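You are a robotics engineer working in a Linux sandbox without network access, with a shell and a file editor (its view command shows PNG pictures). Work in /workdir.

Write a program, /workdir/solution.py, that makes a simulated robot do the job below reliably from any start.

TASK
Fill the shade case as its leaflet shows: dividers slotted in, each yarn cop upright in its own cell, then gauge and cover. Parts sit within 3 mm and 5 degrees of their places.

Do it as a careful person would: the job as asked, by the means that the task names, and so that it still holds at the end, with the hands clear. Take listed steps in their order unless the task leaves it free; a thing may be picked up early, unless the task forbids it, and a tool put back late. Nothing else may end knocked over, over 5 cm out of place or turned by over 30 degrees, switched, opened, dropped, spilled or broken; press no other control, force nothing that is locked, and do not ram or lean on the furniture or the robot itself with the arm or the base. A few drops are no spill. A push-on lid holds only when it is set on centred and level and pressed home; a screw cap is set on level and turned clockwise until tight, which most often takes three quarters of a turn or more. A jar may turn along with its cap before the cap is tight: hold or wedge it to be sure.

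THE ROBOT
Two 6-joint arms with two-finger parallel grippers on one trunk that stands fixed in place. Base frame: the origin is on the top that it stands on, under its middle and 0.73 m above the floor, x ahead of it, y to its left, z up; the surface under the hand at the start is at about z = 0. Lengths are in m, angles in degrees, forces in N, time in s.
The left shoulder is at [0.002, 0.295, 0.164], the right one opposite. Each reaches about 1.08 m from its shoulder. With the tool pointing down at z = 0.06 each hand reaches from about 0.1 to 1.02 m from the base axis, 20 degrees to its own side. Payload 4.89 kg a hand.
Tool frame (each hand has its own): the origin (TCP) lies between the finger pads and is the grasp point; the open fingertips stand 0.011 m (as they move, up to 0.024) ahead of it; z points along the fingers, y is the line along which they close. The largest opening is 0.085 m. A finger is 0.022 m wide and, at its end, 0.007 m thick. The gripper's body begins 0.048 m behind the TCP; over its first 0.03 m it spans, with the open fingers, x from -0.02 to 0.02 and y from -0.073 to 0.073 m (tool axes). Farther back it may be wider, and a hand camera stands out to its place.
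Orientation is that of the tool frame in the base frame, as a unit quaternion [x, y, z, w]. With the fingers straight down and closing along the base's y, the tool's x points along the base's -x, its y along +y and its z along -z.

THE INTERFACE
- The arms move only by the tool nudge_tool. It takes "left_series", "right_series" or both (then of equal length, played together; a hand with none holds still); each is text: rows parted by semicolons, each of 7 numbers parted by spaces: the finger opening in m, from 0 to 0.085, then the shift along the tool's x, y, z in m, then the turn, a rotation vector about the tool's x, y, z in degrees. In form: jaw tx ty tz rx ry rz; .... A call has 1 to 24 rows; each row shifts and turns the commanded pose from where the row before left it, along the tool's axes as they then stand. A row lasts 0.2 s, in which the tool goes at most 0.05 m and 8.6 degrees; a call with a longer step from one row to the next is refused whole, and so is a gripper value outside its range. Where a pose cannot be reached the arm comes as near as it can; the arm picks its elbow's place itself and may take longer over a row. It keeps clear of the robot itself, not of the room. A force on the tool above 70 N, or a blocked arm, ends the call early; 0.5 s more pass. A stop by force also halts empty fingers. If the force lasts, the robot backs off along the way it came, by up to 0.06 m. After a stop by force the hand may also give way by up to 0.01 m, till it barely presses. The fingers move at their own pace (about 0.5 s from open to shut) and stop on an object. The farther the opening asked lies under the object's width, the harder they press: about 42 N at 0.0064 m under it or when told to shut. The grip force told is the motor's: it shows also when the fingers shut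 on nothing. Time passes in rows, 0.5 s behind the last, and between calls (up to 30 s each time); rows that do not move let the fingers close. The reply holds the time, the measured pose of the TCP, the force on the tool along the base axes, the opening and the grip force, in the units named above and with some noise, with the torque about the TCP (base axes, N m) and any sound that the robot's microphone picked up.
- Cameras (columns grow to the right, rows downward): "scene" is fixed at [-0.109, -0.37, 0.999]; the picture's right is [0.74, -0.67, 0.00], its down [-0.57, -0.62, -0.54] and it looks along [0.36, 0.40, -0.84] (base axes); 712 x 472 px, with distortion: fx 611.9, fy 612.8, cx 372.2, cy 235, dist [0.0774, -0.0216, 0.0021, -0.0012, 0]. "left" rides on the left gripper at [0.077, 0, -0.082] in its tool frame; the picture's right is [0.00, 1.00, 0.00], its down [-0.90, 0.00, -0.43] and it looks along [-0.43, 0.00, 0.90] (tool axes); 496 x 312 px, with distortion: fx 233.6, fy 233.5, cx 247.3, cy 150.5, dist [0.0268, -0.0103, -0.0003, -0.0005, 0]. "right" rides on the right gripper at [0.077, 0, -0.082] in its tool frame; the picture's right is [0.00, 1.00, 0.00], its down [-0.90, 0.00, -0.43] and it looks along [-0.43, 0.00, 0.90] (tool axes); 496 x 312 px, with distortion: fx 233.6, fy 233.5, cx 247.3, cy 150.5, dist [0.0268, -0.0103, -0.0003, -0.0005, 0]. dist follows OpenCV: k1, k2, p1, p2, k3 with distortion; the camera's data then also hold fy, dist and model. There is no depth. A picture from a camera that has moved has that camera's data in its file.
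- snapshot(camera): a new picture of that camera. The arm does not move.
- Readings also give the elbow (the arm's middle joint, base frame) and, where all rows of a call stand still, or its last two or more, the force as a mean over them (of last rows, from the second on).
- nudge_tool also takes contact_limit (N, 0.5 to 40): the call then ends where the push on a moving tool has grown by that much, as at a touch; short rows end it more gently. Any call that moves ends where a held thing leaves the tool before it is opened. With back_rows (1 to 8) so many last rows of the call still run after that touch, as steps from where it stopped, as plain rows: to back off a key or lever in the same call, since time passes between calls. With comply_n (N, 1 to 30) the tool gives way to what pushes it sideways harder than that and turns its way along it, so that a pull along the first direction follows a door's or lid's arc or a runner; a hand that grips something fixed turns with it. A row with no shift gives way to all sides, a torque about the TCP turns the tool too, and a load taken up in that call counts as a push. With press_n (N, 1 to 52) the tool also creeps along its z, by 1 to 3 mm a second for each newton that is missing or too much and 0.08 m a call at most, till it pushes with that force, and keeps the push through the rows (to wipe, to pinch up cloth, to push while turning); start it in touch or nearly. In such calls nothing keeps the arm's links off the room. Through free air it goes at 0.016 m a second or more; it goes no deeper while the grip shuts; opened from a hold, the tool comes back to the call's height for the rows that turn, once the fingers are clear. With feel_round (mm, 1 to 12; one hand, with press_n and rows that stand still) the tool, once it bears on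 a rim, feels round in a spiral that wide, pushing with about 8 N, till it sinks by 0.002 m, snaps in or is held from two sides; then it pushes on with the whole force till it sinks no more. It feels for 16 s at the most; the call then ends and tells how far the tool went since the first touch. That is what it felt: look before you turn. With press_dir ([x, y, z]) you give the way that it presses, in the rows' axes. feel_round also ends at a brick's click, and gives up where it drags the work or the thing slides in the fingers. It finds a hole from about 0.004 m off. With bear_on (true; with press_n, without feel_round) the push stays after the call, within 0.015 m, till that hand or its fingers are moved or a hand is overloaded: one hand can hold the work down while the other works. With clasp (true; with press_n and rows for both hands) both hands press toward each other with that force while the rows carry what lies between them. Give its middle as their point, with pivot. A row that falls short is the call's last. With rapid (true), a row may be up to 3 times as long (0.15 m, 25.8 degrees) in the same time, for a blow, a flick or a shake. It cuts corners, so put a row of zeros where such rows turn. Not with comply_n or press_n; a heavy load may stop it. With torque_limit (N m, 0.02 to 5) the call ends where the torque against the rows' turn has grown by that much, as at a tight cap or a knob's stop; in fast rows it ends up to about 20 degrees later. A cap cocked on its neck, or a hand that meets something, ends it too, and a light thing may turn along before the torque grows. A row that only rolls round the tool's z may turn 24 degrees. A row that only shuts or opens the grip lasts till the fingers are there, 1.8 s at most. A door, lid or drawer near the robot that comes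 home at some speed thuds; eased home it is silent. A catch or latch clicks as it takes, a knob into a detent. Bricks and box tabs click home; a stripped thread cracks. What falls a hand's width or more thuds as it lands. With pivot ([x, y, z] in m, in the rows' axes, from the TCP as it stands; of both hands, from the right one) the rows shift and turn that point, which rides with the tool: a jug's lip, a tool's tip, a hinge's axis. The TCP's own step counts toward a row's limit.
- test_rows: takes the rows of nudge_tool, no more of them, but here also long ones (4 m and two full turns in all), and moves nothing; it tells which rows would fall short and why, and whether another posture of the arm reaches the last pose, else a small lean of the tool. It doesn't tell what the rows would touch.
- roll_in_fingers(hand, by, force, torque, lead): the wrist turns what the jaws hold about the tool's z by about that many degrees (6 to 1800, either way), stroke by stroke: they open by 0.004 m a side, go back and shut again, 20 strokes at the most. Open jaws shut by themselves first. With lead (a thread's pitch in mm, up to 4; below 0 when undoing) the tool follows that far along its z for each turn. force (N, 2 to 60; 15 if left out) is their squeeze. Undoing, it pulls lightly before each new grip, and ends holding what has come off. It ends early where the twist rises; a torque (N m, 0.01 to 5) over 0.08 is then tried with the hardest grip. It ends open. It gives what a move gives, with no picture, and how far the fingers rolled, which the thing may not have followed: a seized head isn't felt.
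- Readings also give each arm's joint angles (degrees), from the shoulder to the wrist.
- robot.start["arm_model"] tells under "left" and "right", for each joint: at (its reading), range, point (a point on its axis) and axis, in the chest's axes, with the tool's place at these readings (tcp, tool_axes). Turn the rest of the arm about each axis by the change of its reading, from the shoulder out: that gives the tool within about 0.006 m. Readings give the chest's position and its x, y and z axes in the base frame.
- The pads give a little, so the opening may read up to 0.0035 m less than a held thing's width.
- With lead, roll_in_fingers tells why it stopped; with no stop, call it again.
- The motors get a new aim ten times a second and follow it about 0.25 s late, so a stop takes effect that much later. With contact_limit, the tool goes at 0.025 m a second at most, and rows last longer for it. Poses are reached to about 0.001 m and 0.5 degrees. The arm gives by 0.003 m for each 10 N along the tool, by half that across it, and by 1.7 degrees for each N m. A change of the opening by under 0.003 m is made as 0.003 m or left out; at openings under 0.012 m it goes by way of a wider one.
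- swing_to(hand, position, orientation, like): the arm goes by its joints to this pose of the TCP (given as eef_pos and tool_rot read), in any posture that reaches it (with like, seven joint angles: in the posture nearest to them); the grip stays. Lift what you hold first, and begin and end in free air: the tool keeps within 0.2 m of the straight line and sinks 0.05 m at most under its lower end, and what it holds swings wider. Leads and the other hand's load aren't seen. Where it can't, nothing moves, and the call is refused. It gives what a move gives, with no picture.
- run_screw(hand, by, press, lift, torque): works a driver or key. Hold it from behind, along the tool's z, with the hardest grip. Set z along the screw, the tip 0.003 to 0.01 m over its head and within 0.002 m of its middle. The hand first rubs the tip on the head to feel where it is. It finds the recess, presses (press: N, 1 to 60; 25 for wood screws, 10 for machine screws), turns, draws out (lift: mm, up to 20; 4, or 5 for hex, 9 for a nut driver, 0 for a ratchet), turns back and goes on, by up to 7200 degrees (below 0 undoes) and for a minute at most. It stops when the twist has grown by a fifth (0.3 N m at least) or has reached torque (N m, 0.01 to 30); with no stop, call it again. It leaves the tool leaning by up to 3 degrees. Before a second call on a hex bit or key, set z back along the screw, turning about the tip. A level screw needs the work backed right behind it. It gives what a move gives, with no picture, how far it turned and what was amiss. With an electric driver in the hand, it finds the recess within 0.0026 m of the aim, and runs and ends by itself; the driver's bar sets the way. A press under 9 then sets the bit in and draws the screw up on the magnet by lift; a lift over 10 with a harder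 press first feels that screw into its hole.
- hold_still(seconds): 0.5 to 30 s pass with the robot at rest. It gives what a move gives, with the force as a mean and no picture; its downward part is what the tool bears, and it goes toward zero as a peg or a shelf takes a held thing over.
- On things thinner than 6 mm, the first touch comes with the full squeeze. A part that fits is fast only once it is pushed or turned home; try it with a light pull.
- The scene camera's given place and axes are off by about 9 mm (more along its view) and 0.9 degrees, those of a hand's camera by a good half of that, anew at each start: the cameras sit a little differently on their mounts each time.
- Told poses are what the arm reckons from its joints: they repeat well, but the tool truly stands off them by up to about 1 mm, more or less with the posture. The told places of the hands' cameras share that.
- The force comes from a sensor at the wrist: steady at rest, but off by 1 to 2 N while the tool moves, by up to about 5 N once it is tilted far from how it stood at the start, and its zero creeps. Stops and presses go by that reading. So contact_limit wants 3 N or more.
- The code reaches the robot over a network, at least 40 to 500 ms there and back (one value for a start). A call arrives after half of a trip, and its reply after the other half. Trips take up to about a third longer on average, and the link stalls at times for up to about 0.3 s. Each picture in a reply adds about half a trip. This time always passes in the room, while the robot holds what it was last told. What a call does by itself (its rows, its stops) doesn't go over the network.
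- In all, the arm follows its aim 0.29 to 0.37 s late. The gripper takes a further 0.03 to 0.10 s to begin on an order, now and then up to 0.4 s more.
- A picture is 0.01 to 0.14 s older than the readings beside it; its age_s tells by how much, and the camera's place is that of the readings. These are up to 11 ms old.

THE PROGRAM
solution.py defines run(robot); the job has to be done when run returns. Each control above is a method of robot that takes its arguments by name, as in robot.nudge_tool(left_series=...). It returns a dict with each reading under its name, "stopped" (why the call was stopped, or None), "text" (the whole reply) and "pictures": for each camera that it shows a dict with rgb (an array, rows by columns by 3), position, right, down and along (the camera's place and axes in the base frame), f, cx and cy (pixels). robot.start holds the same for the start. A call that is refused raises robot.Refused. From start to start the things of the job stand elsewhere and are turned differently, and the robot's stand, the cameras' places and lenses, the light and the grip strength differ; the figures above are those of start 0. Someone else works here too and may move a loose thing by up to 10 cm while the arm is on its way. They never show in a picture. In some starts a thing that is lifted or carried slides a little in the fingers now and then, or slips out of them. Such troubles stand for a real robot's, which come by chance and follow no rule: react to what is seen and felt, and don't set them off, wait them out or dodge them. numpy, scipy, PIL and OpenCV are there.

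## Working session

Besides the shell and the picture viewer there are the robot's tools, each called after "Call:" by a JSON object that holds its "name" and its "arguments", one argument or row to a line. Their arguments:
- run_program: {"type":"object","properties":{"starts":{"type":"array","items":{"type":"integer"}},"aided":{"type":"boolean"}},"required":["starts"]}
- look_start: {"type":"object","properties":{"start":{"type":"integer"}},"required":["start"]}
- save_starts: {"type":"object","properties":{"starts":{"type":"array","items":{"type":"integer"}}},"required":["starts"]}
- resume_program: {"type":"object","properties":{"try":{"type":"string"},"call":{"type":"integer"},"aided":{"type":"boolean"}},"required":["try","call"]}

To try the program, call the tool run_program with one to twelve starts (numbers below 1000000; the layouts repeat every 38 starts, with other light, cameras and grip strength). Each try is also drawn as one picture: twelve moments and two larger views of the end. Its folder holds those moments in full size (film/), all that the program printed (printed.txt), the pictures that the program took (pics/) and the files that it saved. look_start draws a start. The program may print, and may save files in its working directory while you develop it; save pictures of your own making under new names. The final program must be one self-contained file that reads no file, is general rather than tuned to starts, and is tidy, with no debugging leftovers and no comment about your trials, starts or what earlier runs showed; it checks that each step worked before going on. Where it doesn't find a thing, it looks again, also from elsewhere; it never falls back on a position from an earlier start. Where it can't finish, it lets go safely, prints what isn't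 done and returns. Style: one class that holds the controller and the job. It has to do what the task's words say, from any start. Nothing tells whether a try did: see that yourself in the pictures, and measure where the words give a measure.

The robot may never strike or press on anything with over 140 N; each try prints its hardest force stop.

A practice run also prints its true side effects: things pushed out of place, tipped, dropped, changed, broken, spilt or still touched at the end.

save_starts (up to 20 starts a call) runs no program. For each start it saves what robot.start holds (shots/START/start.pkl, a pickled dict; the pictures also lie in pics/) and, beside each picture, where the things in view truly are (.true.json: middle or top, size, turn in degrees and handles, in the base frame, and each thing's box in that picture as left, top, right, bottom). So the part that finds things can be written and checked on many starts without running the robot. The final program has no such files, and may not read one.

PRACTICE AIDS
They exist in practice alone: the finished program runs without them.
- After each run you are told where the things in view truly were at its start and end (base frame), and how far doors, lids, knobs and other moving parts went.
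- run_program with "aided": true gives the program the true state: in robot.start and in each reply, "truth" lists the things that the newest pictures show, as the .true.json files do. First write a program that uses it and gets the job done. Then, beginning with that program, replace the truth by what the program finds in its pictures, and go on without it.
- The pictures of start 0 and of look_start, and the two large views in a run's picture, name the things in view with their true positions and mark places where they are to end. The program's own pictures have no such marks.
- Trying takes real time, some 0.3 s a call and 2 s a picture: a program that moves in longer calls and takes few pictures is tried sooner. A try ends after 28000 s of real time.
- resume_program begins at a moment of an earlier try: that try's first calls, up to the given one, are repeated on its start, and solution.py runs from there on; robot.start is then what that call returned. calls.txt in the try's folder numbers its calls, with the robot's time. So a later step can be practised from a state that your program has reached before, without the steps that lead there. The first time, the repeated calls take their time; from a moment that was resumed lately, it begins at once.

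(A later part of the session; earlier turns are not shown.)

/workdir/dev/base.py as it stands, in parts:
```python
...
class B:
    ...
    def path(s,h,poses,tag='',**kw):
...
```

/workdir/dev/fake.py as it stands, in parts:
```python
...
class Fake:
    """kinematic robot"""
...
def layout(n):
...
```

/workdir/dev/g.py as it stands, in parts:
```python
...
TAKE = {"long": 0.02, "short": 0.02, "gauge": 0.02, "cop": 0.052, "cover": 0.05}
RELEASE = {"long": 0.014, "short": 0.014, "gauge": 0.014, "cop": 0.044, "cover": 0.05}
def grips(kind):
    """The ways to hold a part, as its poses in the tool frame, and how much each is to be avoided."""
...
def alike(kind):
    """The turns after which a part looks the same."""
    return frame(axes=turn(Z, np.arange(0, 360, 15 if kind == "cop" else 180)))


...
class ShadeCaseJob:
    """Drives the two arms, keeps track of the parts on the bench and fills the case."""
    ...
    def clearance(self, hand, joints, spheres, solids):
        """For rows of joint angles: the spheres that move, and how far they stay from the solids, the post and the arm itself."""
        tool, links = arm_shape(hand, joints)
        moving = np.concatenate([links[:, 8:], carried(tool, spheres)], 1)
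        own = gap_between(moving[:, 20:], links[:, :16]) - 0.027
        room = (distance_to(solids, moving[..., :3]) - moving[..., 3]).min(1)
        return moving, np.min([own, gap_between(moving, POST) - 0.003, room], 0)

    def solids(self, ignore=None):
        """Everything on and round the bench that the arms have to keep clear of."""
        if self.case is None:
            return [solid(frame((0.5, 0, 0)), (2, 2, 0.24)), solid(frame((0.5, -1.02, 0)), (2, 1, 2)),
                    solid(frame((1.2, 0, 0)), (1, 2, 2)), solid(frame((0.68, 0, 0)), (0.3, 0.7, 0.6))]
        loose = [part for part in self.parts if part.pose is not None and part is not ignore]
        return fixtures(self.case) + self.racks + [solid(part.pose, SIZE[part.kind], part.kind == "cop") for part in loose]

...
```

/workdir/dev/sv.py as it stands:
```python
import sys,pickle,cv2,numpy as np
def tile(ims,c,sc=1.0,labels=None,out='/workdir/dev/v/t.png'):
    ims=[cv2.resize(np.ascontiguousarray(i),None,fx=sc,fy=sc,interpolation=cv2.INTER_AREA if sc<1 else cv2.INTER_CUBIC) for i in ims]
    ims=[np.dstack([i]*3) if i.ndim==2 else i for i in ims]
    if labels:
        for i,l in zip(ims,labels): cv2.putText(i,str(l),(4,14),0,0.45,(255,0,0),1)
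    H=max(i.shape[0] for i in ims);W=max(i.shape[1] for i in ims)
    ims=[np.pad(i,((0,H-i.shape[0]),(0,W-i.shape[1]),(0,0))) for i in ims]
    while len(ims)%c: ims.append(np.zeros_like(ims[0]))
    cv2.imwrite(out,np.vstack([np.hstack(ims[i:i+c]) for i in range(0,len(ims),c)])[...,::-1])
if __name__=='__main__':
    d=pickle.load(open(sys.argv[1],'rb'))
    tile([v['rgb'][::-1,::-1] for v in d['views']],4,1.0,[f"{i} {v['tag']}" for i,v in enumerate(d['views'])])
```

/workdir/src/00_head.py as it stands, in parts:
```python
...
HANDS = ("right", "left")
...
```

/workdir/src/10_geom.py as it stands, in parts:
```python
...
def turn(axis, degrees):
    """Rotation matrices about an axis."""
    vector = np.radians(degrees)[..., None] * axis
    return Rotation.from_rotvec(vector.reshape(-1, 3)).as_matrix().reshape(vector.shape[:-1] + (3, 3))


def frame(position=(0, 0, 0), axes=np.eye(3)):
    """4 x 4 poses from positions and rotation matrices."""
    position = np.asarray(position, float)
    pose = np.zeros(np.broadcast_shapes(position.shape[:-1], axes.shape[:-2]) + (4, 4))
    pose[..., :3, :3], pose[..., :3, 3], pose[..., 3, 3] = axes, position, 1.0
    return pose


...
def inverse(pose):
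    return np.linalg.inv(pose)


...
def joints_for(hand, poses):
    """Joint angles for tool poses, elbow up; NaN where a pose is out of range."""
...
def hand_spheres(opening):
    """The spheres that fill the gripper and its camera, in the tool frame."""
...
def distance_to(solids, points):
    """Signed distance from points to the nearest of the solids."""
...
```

View /workdir/start0/pics/000_scene.png

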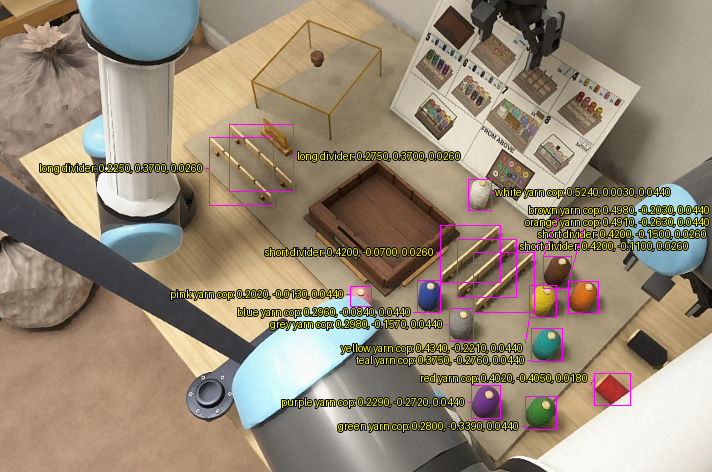

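```bash
cd /workdir && cat > dev/t_g.py <<'EOF'
from fake import *
C,T=layout(0); r=Fake(); j=ShadeCaseJob(r); j.case=frame(C)
for p in j.parts: p.pose=j.case@p.home
g,cv=j.parts[-2:]; g.pose=frame(C+(-.0256,.3,.032),turn(Z,90)); g.facing=Y; cv.pose=frame(C+(.114,.275,.062),turn(Z,90))
held,dis=grips('gauge')
for h in HANDS:
  for name,pose,f,op in (('take',g.pose,way_in,TAKE['gauge']),('put',j.case@g.home,way_out,RELEASE['gauge'])):
    for a in alike('gauge'):
        w=f('gauge',pose@a,pose@a@inverse(held[0])); q=joints_for(h,w)
        if np.isnan(q).any(): print(h,name,'nan'); continue
        sol=j.solids(g); mv,m=j.clearance(h,q,hand_spheres(op),sol)
        d=[(distance_to([s],mv[...,:3])-mv[...,3]).min() for s in sol]
        print(h,name,m*1e3,np.argmin(d),min(d))
EOF
cd dev && python t_g.py; ls ../runs/00[4-9]*; cat ../runs/009_start0/printed.txt | head -50
```

```text
right take [-8.4   0.42  7.96 22.94 37.77] 27 -0.008396689161683884
right take [-8.4   0.42  7.96 22.94 37.77] 27 -0.008396689161683827
right put [53.18  5.    0.82  3.77 14.11 30.43] 24 0.000816633792437689
right put [53.18  5.    0.82  3.77 14.11 30.43] 25 0.0008166337924378052
left take [-8.4   0.42  7.96 22.94 37.77] 27 -0.008396689161683669
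left take [-8.4   0.42  7.96 22.94 37.77] 27 -0.008396689161683667
left put [53.18  5.    0.82  3.77 14.11 30.43] 24 0.0008166337924377862
left put [53.18  5.    0.82  3.77 14.11 30.43] 24 0.0008166337924376751
../runs/004_start0:
a0.pkl
a0.png
a1.pkl
a1.png
b0.pkl
b0.png
b1.pkl
b1.png
b2.pkl
b2.png
b3.pkl
b3.png
b4.pkl
b4.png
b5.pkl
b5.png
c0.pkl
c0.png
c1.pkl
c1.png
c2.pkl
c2.png
c3.pkl
c3.png
calls.txt
d0.pkl
d0.png
d1.pkl
d1.png
d2.pkl
d2.png
e0.pkl
e0.png
e1.pkl
e1.png
e2.pkl
e2.png
film
film.png
pics
printed.txt
solution.py

../runs/005_start0:
D0.pkl
D0.png
D1.pkl
D1.png
D2.pkl
D2.png
F0.pkl
F0.png
F36.pkl
F36.png
G0.pkl
G0.png
G1.pkl
G1.png
G2.pkl
G2.png
G3.pkl
G3.png
L00.pkl
L00.png
L01.pkl
L01.png
L02.pkl
L02.png
L03.pkl
L03.png
L04.pkl
L04.png
L05.pkl
L05.png
L06.pkl
L06.png
L07.pkl
L07.png
L08.pkl
L08.png
L09.pkl
L09.png
L10.pkl
L10.png
L11.pkl
L11.png
L12.pkl
L12.png
L13.pkl
L13.png
P0.pkl
P0.png
R00.pkl
R00.png
R01.pkl
R01.png
R02.pkl
R02.png
R03.pkl
R03.png
R04.pkl
R04.png
R05.pkl
R05.png
S0.pkl
S0.png
S1.pkl
S1.png
V0.pkl
V0.png
V1.pkl
V1.png
V2.pkl
V2.png
calls.txt
film
film.png
pics
printed.txt
solution.py

../runs/006_start0:
calls.txt
film
film.png
pics
printed.txt
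solution.py

../runs/007_start0:
calls.txt
film
film.png
pics
printed.txt
solution.py

../runs/008_start0:
a0.pkl
a0.png
a1.pkl
a1.png
a2.pkl
a2.png
a3.pkl
a3.png
b0.pkl
b0.png
b1.pkl
b1.png
b2.pkl
b2.png
c0.pkl
c0.png
c1.pkl
c1.png
c2.pkl
c2.png
calls.txt
film
film.png
pics
printed.txt
solution.py

../runs/009_start0:
a0.pkl
a0.png
a2.pkl
a2.png
c0.pkl
c0.png
c1.pkl
c1.png
calls.txt
d0.pkl
d0.png
d1.pkl
d1.png
film
film.png
pics
printed.txt
solution.py
 left at [0.5001 0.5013 0.3   ] err [0.1 1.3 0. ] [-0.34  0.    0.23] F [0.3, -0.5, 0.7] [0.1, 0.04, 0.02] w 0.0853 0.1 t 2.9 []
 right at [0.3597 0.0001 0.1994] err [-0.3  0.1 -0.6] [-0.   -0.16  0.08] F [-0.4, 0.2, 0.2] [-0.04, -0.07, 0.01] w 0.0244 0.1 t 6.2 []
 right at [0.2753 0.3446 0.1195] err [ 0.3 -0.4 -0.5] [ 0.08 -0.08  0.  ] F [-0.8, -0.3, 0.2] [0.04, -0.12, 0.01] w 0.0244 0.1 t 9.1 []
 right at [0.2758 0.3445 0.0507] err [ 0.8 -0.5 -0.3] [ 0.08 -0.08  0.  ] F [-0.5, -0.1, 0.9] [0.02, -0.07, 0.02] w 0.0244 0.1 t 12.8 []
 right at [0.2757 0.3445 0.0507] err [ 0.7 -0.5 -0.3] [ 0.08 -0.08  0.  ] F [-0.8, 0.1, 1.0] [0.0, -0.11, 0.01] w 0.004 38.5 t 14.4 []
 right at [0.2755 0.3443 0.1193] err [ 0.5 -0.7 -0.7] [ 0.08 -0.08  0.  ] F [-1.1, -0.3, -0.3] [0.05, -0.15, -0.01] w 0.004 37.8 t 16.1 []
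 right at [0.3813 0.0649 0.1068] err [ 0.7  0.  -0.9] [ 0.08 -0.08  0.  ] F [-0.4, 0.7, -0.1] [-0.1, -0.06, 0.01] w 0.004 38.2 t 18.6 []
--- errors 0 0 0
over right at [0.3814 0.0647 0.0926] err [ 0.8 -0.1 -1.1] [ 0.04 -0.08 -0.  ] F [-0.6, 0.6, -0.1] [-0.1, -0.09, 0.01] w 0.004 37.9 t 19.7 []
STOP stopped in row 4 (right hand): the force on the tool changed by as much as was asked; the commanded pose now lies on the row's line, as far along as the tool got
touch right at [0.381  0.0651 0.0884] err [0.4 0.3 1.7] [-0.04  0.   -0.16] F [-1.3, -0.1, -0.1] [0.07, -0.02, -0.06] w 0.004 37.7 t 21.3 []
wigA right at [0.3799 0.0647 0.0803] err [-0.7 -0.1 -8.1] [ 0.04 -0.08 -0.  ] F [-0.4, 0.0, 1.2] [0.01, -0.08, 0.01] t 24.9
z -9.362652596266715
wigB right at [0.3808 0.0634 0.0716] err [ 0.2 -0.4 -8.7] [-0.37 -0.    0.16] F [-2.6, -0.7, 0.6] [-0.03, -0.07, -0.12] t 28.8
z -18.062652596266716
level right at [0.3808 0.0653 0.0693] err [0.2 0.4 0.7] [-0.   -0.16  0.16] F [-1.1, -0.9, 1.0] [-0.01, -0.06, -0.02] w 0.004 38.1 t 29.7 []
down right at [0.3808 0.0652 0.0566] err [0.2 0.3 2.9] [ 0.08 -0.08  0.16] F [-2.1, 0.0, 7.6] [-0.18, -0.16, 0.05] w 0.004 38.0 t 31.4 []
up right at [0.3805 0.0653 0.0942] err [-0.1  0.4  0.5] [-0.08 -0.08  0.16] F [-0.2, 0.2, -0.3] [-0.03, -0.03, -0.01] w 0.004 38.4 t 33.4 []
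--- errors 0.27 -0.46 -0.37
over right at [0.3815 0.0645 0.0939] err [0.1 0.1 0.2] [-0.2  -0.16 -0.04] F [-0.6, 0.1, -0.5] [0.0, -0.08, 0.01] w 0.004 37.7 t 34.3 []
touch right at [0.3812 0.0644 0.0875] err [-0.2  0.   0.8] [-0.2   0.01 -0.03] F [-0.9, 0.0, -0.4] [0.0, -0.1, -0.01] w 0.004 37.8 t 35.8 []
wigA right at [0.3812 0.0647 0.0798] err [-0.2  0.3 -6.9] [0.12 0.   0.21] F [-2.0, -1.6, 1.6] [-0.05, -0.02, 0.09] t 39.4
z -9.86265259626673
wigB right at [0.3812 0.0636 0.0729] err [-0.2  0.2 -6.9] [-0.2   0.16  0.21] F [-3.5, 0.2, 0.6] [-0.08, -0.06, 0.08] t 43.3
z -16.76265259626672
level right at [0.381  0.0644 0.0707] err [-0.4 -0.   0.8] [ 0.24 -0.08  0.29] F [-3.4, -2.1, 2.3] [0.01, -0.01, 0.04] w 0.004 37.8 t 44.2 []
STOP stopped in row 6 (right hand): the force on the tool changed by as much as was asked; the commanded pose now lies on the row's line, as far along as the tool got
down right at [0.381  0.0656 0.0564] err [-0.4  1.2  2.7] [-0.   -0.16  0.37] F [-1.0, 0.0, 1.9] [-0.02, -0.08, 0.03] w 0.004 37.6 t 46.5 []
up right at [0.3821 0.0634 0.0938] err [ 0.7 -1.   0.1] [ 0.    0.16 -0.28] F [-0.9, 0.5, -0.5] [-0.07, -0.13, -0.01] w 0.004 37.8 t 48.2 []
--- errors -0.97 0.63 0.33
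over right at [0.3806 0.0647 0.0934] err [ 1.4 -0.8 -0.3] [ 0.2   0.24 -0.33] F [-0.4, 0.5, -0.2] [-0.08, -0.06, 0.0] w 0.004 38.2 t 49.1 []
touch right at [0.3801 0.0651 0.0871] err [ 0.9 -0.4  0.4] [ 0.12  0.16 -0.17] F [0.0, 1.1, 0.0] [-0.16, -0.15, 0.06] w 0.004 37.8 t 50.6 []
wigA right at [0.3798 0.0653 0.0822] err [ 0.6 -0.2 -4.5] [ 0.93  0.16 -0.33] F [-1.0, 0.8, 3.1] [0.35, -0.12, 0.03] t 54.2
z -7.462652596266716
wigB right at [0.3798 0.0651 0.0817] err [ 0.6  0.6 -0.5] [ 0.93  0.   -0.41] F [-0.6, 3.5, 4.5] [0.37, -0.03, 0.04] t 58.1
z -7.962652596266717
level right at [0.3803 0.0659 0.0791] err [1.1 0.4 0.4] [ 0.65  0.33 -0.49] F [-0.4, -0.8, 4.2] [0.34, -0.11, 0.05] w 0.004 37.7 t 59.0 []
STOP stopped in row 7 (right hand): the force on the tool changed by as much as was asked; the commanded pose now lies on the row's line, as far along as the tool got
down right at [0.3802 0.0656 0.0679] err [ 1.   0.1 14.2] [ 0.65  0.33 -0.33] F [0.0, 0.2, 1.4] [-0.07, -0.06, 0.04] w 0.004 37.9 t 61.1 []
up right at [0.3785 0.0654 0.0938] err [-0.7 -0.1  0.1] [-0.4  -0.08  0.16] F [-0.1, 0.0, -0.7] [-0.01, -0.02, 0.0] w 0.004 37.3 t 62.4 []
--- errors 0.21 0.46 0.03
over right at [0.3801 0.0652 0.0936] err [-0.7 -0.1 -0.1] [-0.45 -0.08 -0.03] F [-1.0, 0.5, -0.1] [-0.05, -0.16, 0.0] w 0.004 38.0 t 63.3 []
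touch right at [0.3798 0.0654 0.0862] err [-1.   0.1 -0.5] [-0.45 -0.08 -0.03] F [-0.2, 0.3, -0.1] [-0.04, -0.03, 0.01] w 0.004 38.1 t 64.8 []
wigA right at [0.3802 0.0654 0.0717] err [ -0.6   0.1 -15. ] [-0.53  0.   -0.19] F [-2.1, 0.1, 0.7] [-0.07, -0.15, -0.06] t 68.4
z -17.962652596266725
level right at [0.3805 0.0663 0.0693] err [-0.3  0.9  0.6] [-0.24 -0.08  0.29] F [-0.3, 1.1, 2.1] [0.06, 0.01, -0.05] w 0.004 38.1 t 69.3 []
STOP stopped in row 4 (right hand): the force on the tool changed by as much as was asked; the commanded pose now lies on the row's line, as far along as the tool got
down right at [0.3802 0.0658 0.0679] err [-0.6  0.4 14.2] [ 0.24 -0.08  0.29] F [-0.6, 0.2, 1.4] [0.1, -0.06, 0.01] w 0.004 38.3 t 70.7 []
up right at [0.3807 0.0653 0.0936] err [-0.1 -0.1 -0.1] [-0.97 -0.   -0.19] F [-1.0, 0.2, 0.1] [-0.03, -0.17, -0.01] w 0.004 37.8 t 72.0 []
--- errors 0.87 0.63 -0.4
```

```bash
cd /workdir && head -c 1500 runs/013_start0/printed.txt; echo; cat dev/e_quant.py; sed -n 1,12p runs/014_start0/calls.txt | cut -c1-250; python - <<'EOF'
import pickle,json,glob
d=pickle.load(open('shots/0/start.pkl','rb')); print(list(d.keys()))
names=set()
for f in glob.glob('shots/*/pics/*.true.json'):
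    for t in json.load(open(f))['things']: names.add(t['name'])
print(names)
EOF
python - <<'EOF'
import sys; sys.path.insert(0,'/workdir/dev')
from sv import tile
import cv2
tile([cv2.imread(f'/workdir/runs/005_start0/{n}.png')[...,::-1] for n in ('G0','G1','G2','G3','D0','D1')],3,1.0)
EOF
```

```text
x calls [0.   0.03 0.   0.   0.   1.22 1.19 1.19]
x rows [ 1.24 -0.98  0.3   0.    0.    0.  ]
rz calls [0.   0.   0.   0.58 0.47 0.47 0.47 0.47]
rz rows [-0.09  0.04 -0.    0.    0.    1.06]
ry calls [0.   0.   0.49 0.49 0.49 0.49 0.49 0.49]
ry rows [-0.32  0.02 -0.    0.1   1.15  0.  ]
0.0004 -0.04 | 0.0007 0.89 | 0.0011 1.54 | 0.0015 0.91 | 0.0033 3.23 | 0.0107 10.76 | 
settle [-0.36  0.03 -0.01 -0.07  0.15 -0.  ]
settle [-0.36  0.03  0.09  0.04  0.11 -0.  ]
settle [-0.36  0.03 -0.01 -0.07  0.15 -0.  ]
[0.07 0.07 0.07 0.69 0.94 0.5 ] [-0.27  0.22 -0.38 -0.02 -0.03  0.01]
stopped in row 6 (right hand): the force on the tool changed by as much as was asked; the commanded pose now lies on the row's line, as far along as the tool got 40.9 [-0.4, 0.7, 1.0]
 rest 40.9 [-0.7, 0.5, 0.6]
 +1 40.9 [-1.2, -0.1, 2.8]
 +1 40.800000000000004 [-1.6, -0.9, 5.3]
 +1 40.800000000000004 [-2.2, -1.3, 8.0]
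 -13 50.9
stopped in row 12 (right hand): the force on the tool changed by as much as was asked; the commanded pose now lies on the row's line, as far along as the tool got 40.800000000000004 [-1.0, 0.2, 0.7]
 rest 40.800000000000004 [-0.8, 0.4, 0.6]
 +1 40.800000000000004 [-1.3, -0.1, 3.1]
 +1 40.7 [-1.4, -0.9, 5.8]
 +1 40.7 [-2.1, -1.5, 8.4]
 -13 50.7
stopped in row 8 (right hand): the force on the tool changed by as much as was asked; the commanded pose now lies on the row's line, as far along as the tool got 40.9 [-0.3, 0.7, 1.6]
 rest 40.9 [-0.5, 0.5, 1.1]
 +1 40.9 [-1.0, 0.0, 3.4]
 +1 

def run(robot):
    np.set_printoptions(suppress=True,precision=2,linewidth=200)
    j=ShadeCaseJob(robot); h='right'; j.park('left'); j.jaw[h]=0
    P=frame((0.36,0.09,0.13),DOWN); rng=np.random.default_rng(1)
    j.straight(h,P,rest=3)
    import pickle; log=[]
    for d,a in ((.001,0),(.002,0),(.004,0),(.008,0),(.02,0),(.004,1),(.004,3),(.0,3)):
        E=[]
        for i in range(6):
            G=P@nudged(np.r_[rng.uniform(-.002,.002,3),rng.uniform(-.01,.01,3)])
            j.send(h,np.array([G@nudged(np.r_[unit(rng.normal(size=3))*d,unit(rng.normal(size=3))*np.radians(a)])]*2+[G]),rest=1)
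            s,r=difference(G,j.measured(h)); E.append(np.r_[s*1e3,r]); log.append((G,j.measured(h),j.state['right_joint angles']))
        print(d,a,np.mean(E,0),np.std(E,0))
    pickle.dump(log,open('q.pkl','wb'))
1 2.9 s nudge_tool
2 7.4 s nudge_tool
3 8.9 s nudge_tool
4 10.5 s nudge_tool
5 12.0 s nudge_tool
6 13.5 s nudge_tool
7 15.1 s nudge_tool
8 16.6 s nudge_tool
9 18.1 s nudge_tool
10 19.7 s nudge_tool
11 21.2 s nudge_tool
12 22.7 s nudge_tool
['stopped', 'text', 'clock', 'left_eef_pos', 'left_tool_rot', 'left_wrist_force', 'left_wrist_torque', 'left_width', 'left_finger_force', 'left_joint angles', 'left_elbow', 'right_eef_pos', 'right_tool_rot', 'right_wrist_force', 'right_wrist_torque', 'right_width', 'right_finger_force', 'right_joint angles', 'right_elbow', 'chest position', 'chest axes', 'pictures', 'arm_model']
{'yellow yarn cop', 'white yarn cop', 'grey yarn cop', 'red yarn cop', 'brass wraps gauge', 'long divider', 'black yarn cop', 'purple yarn cop', 'clear case cover', 'green yarn cop', 'teal yarn cop', 'blue yarn cop', 'short divider', 'orange yarn cop', 'pink yarn cop', 'brown yarn cop'}
```

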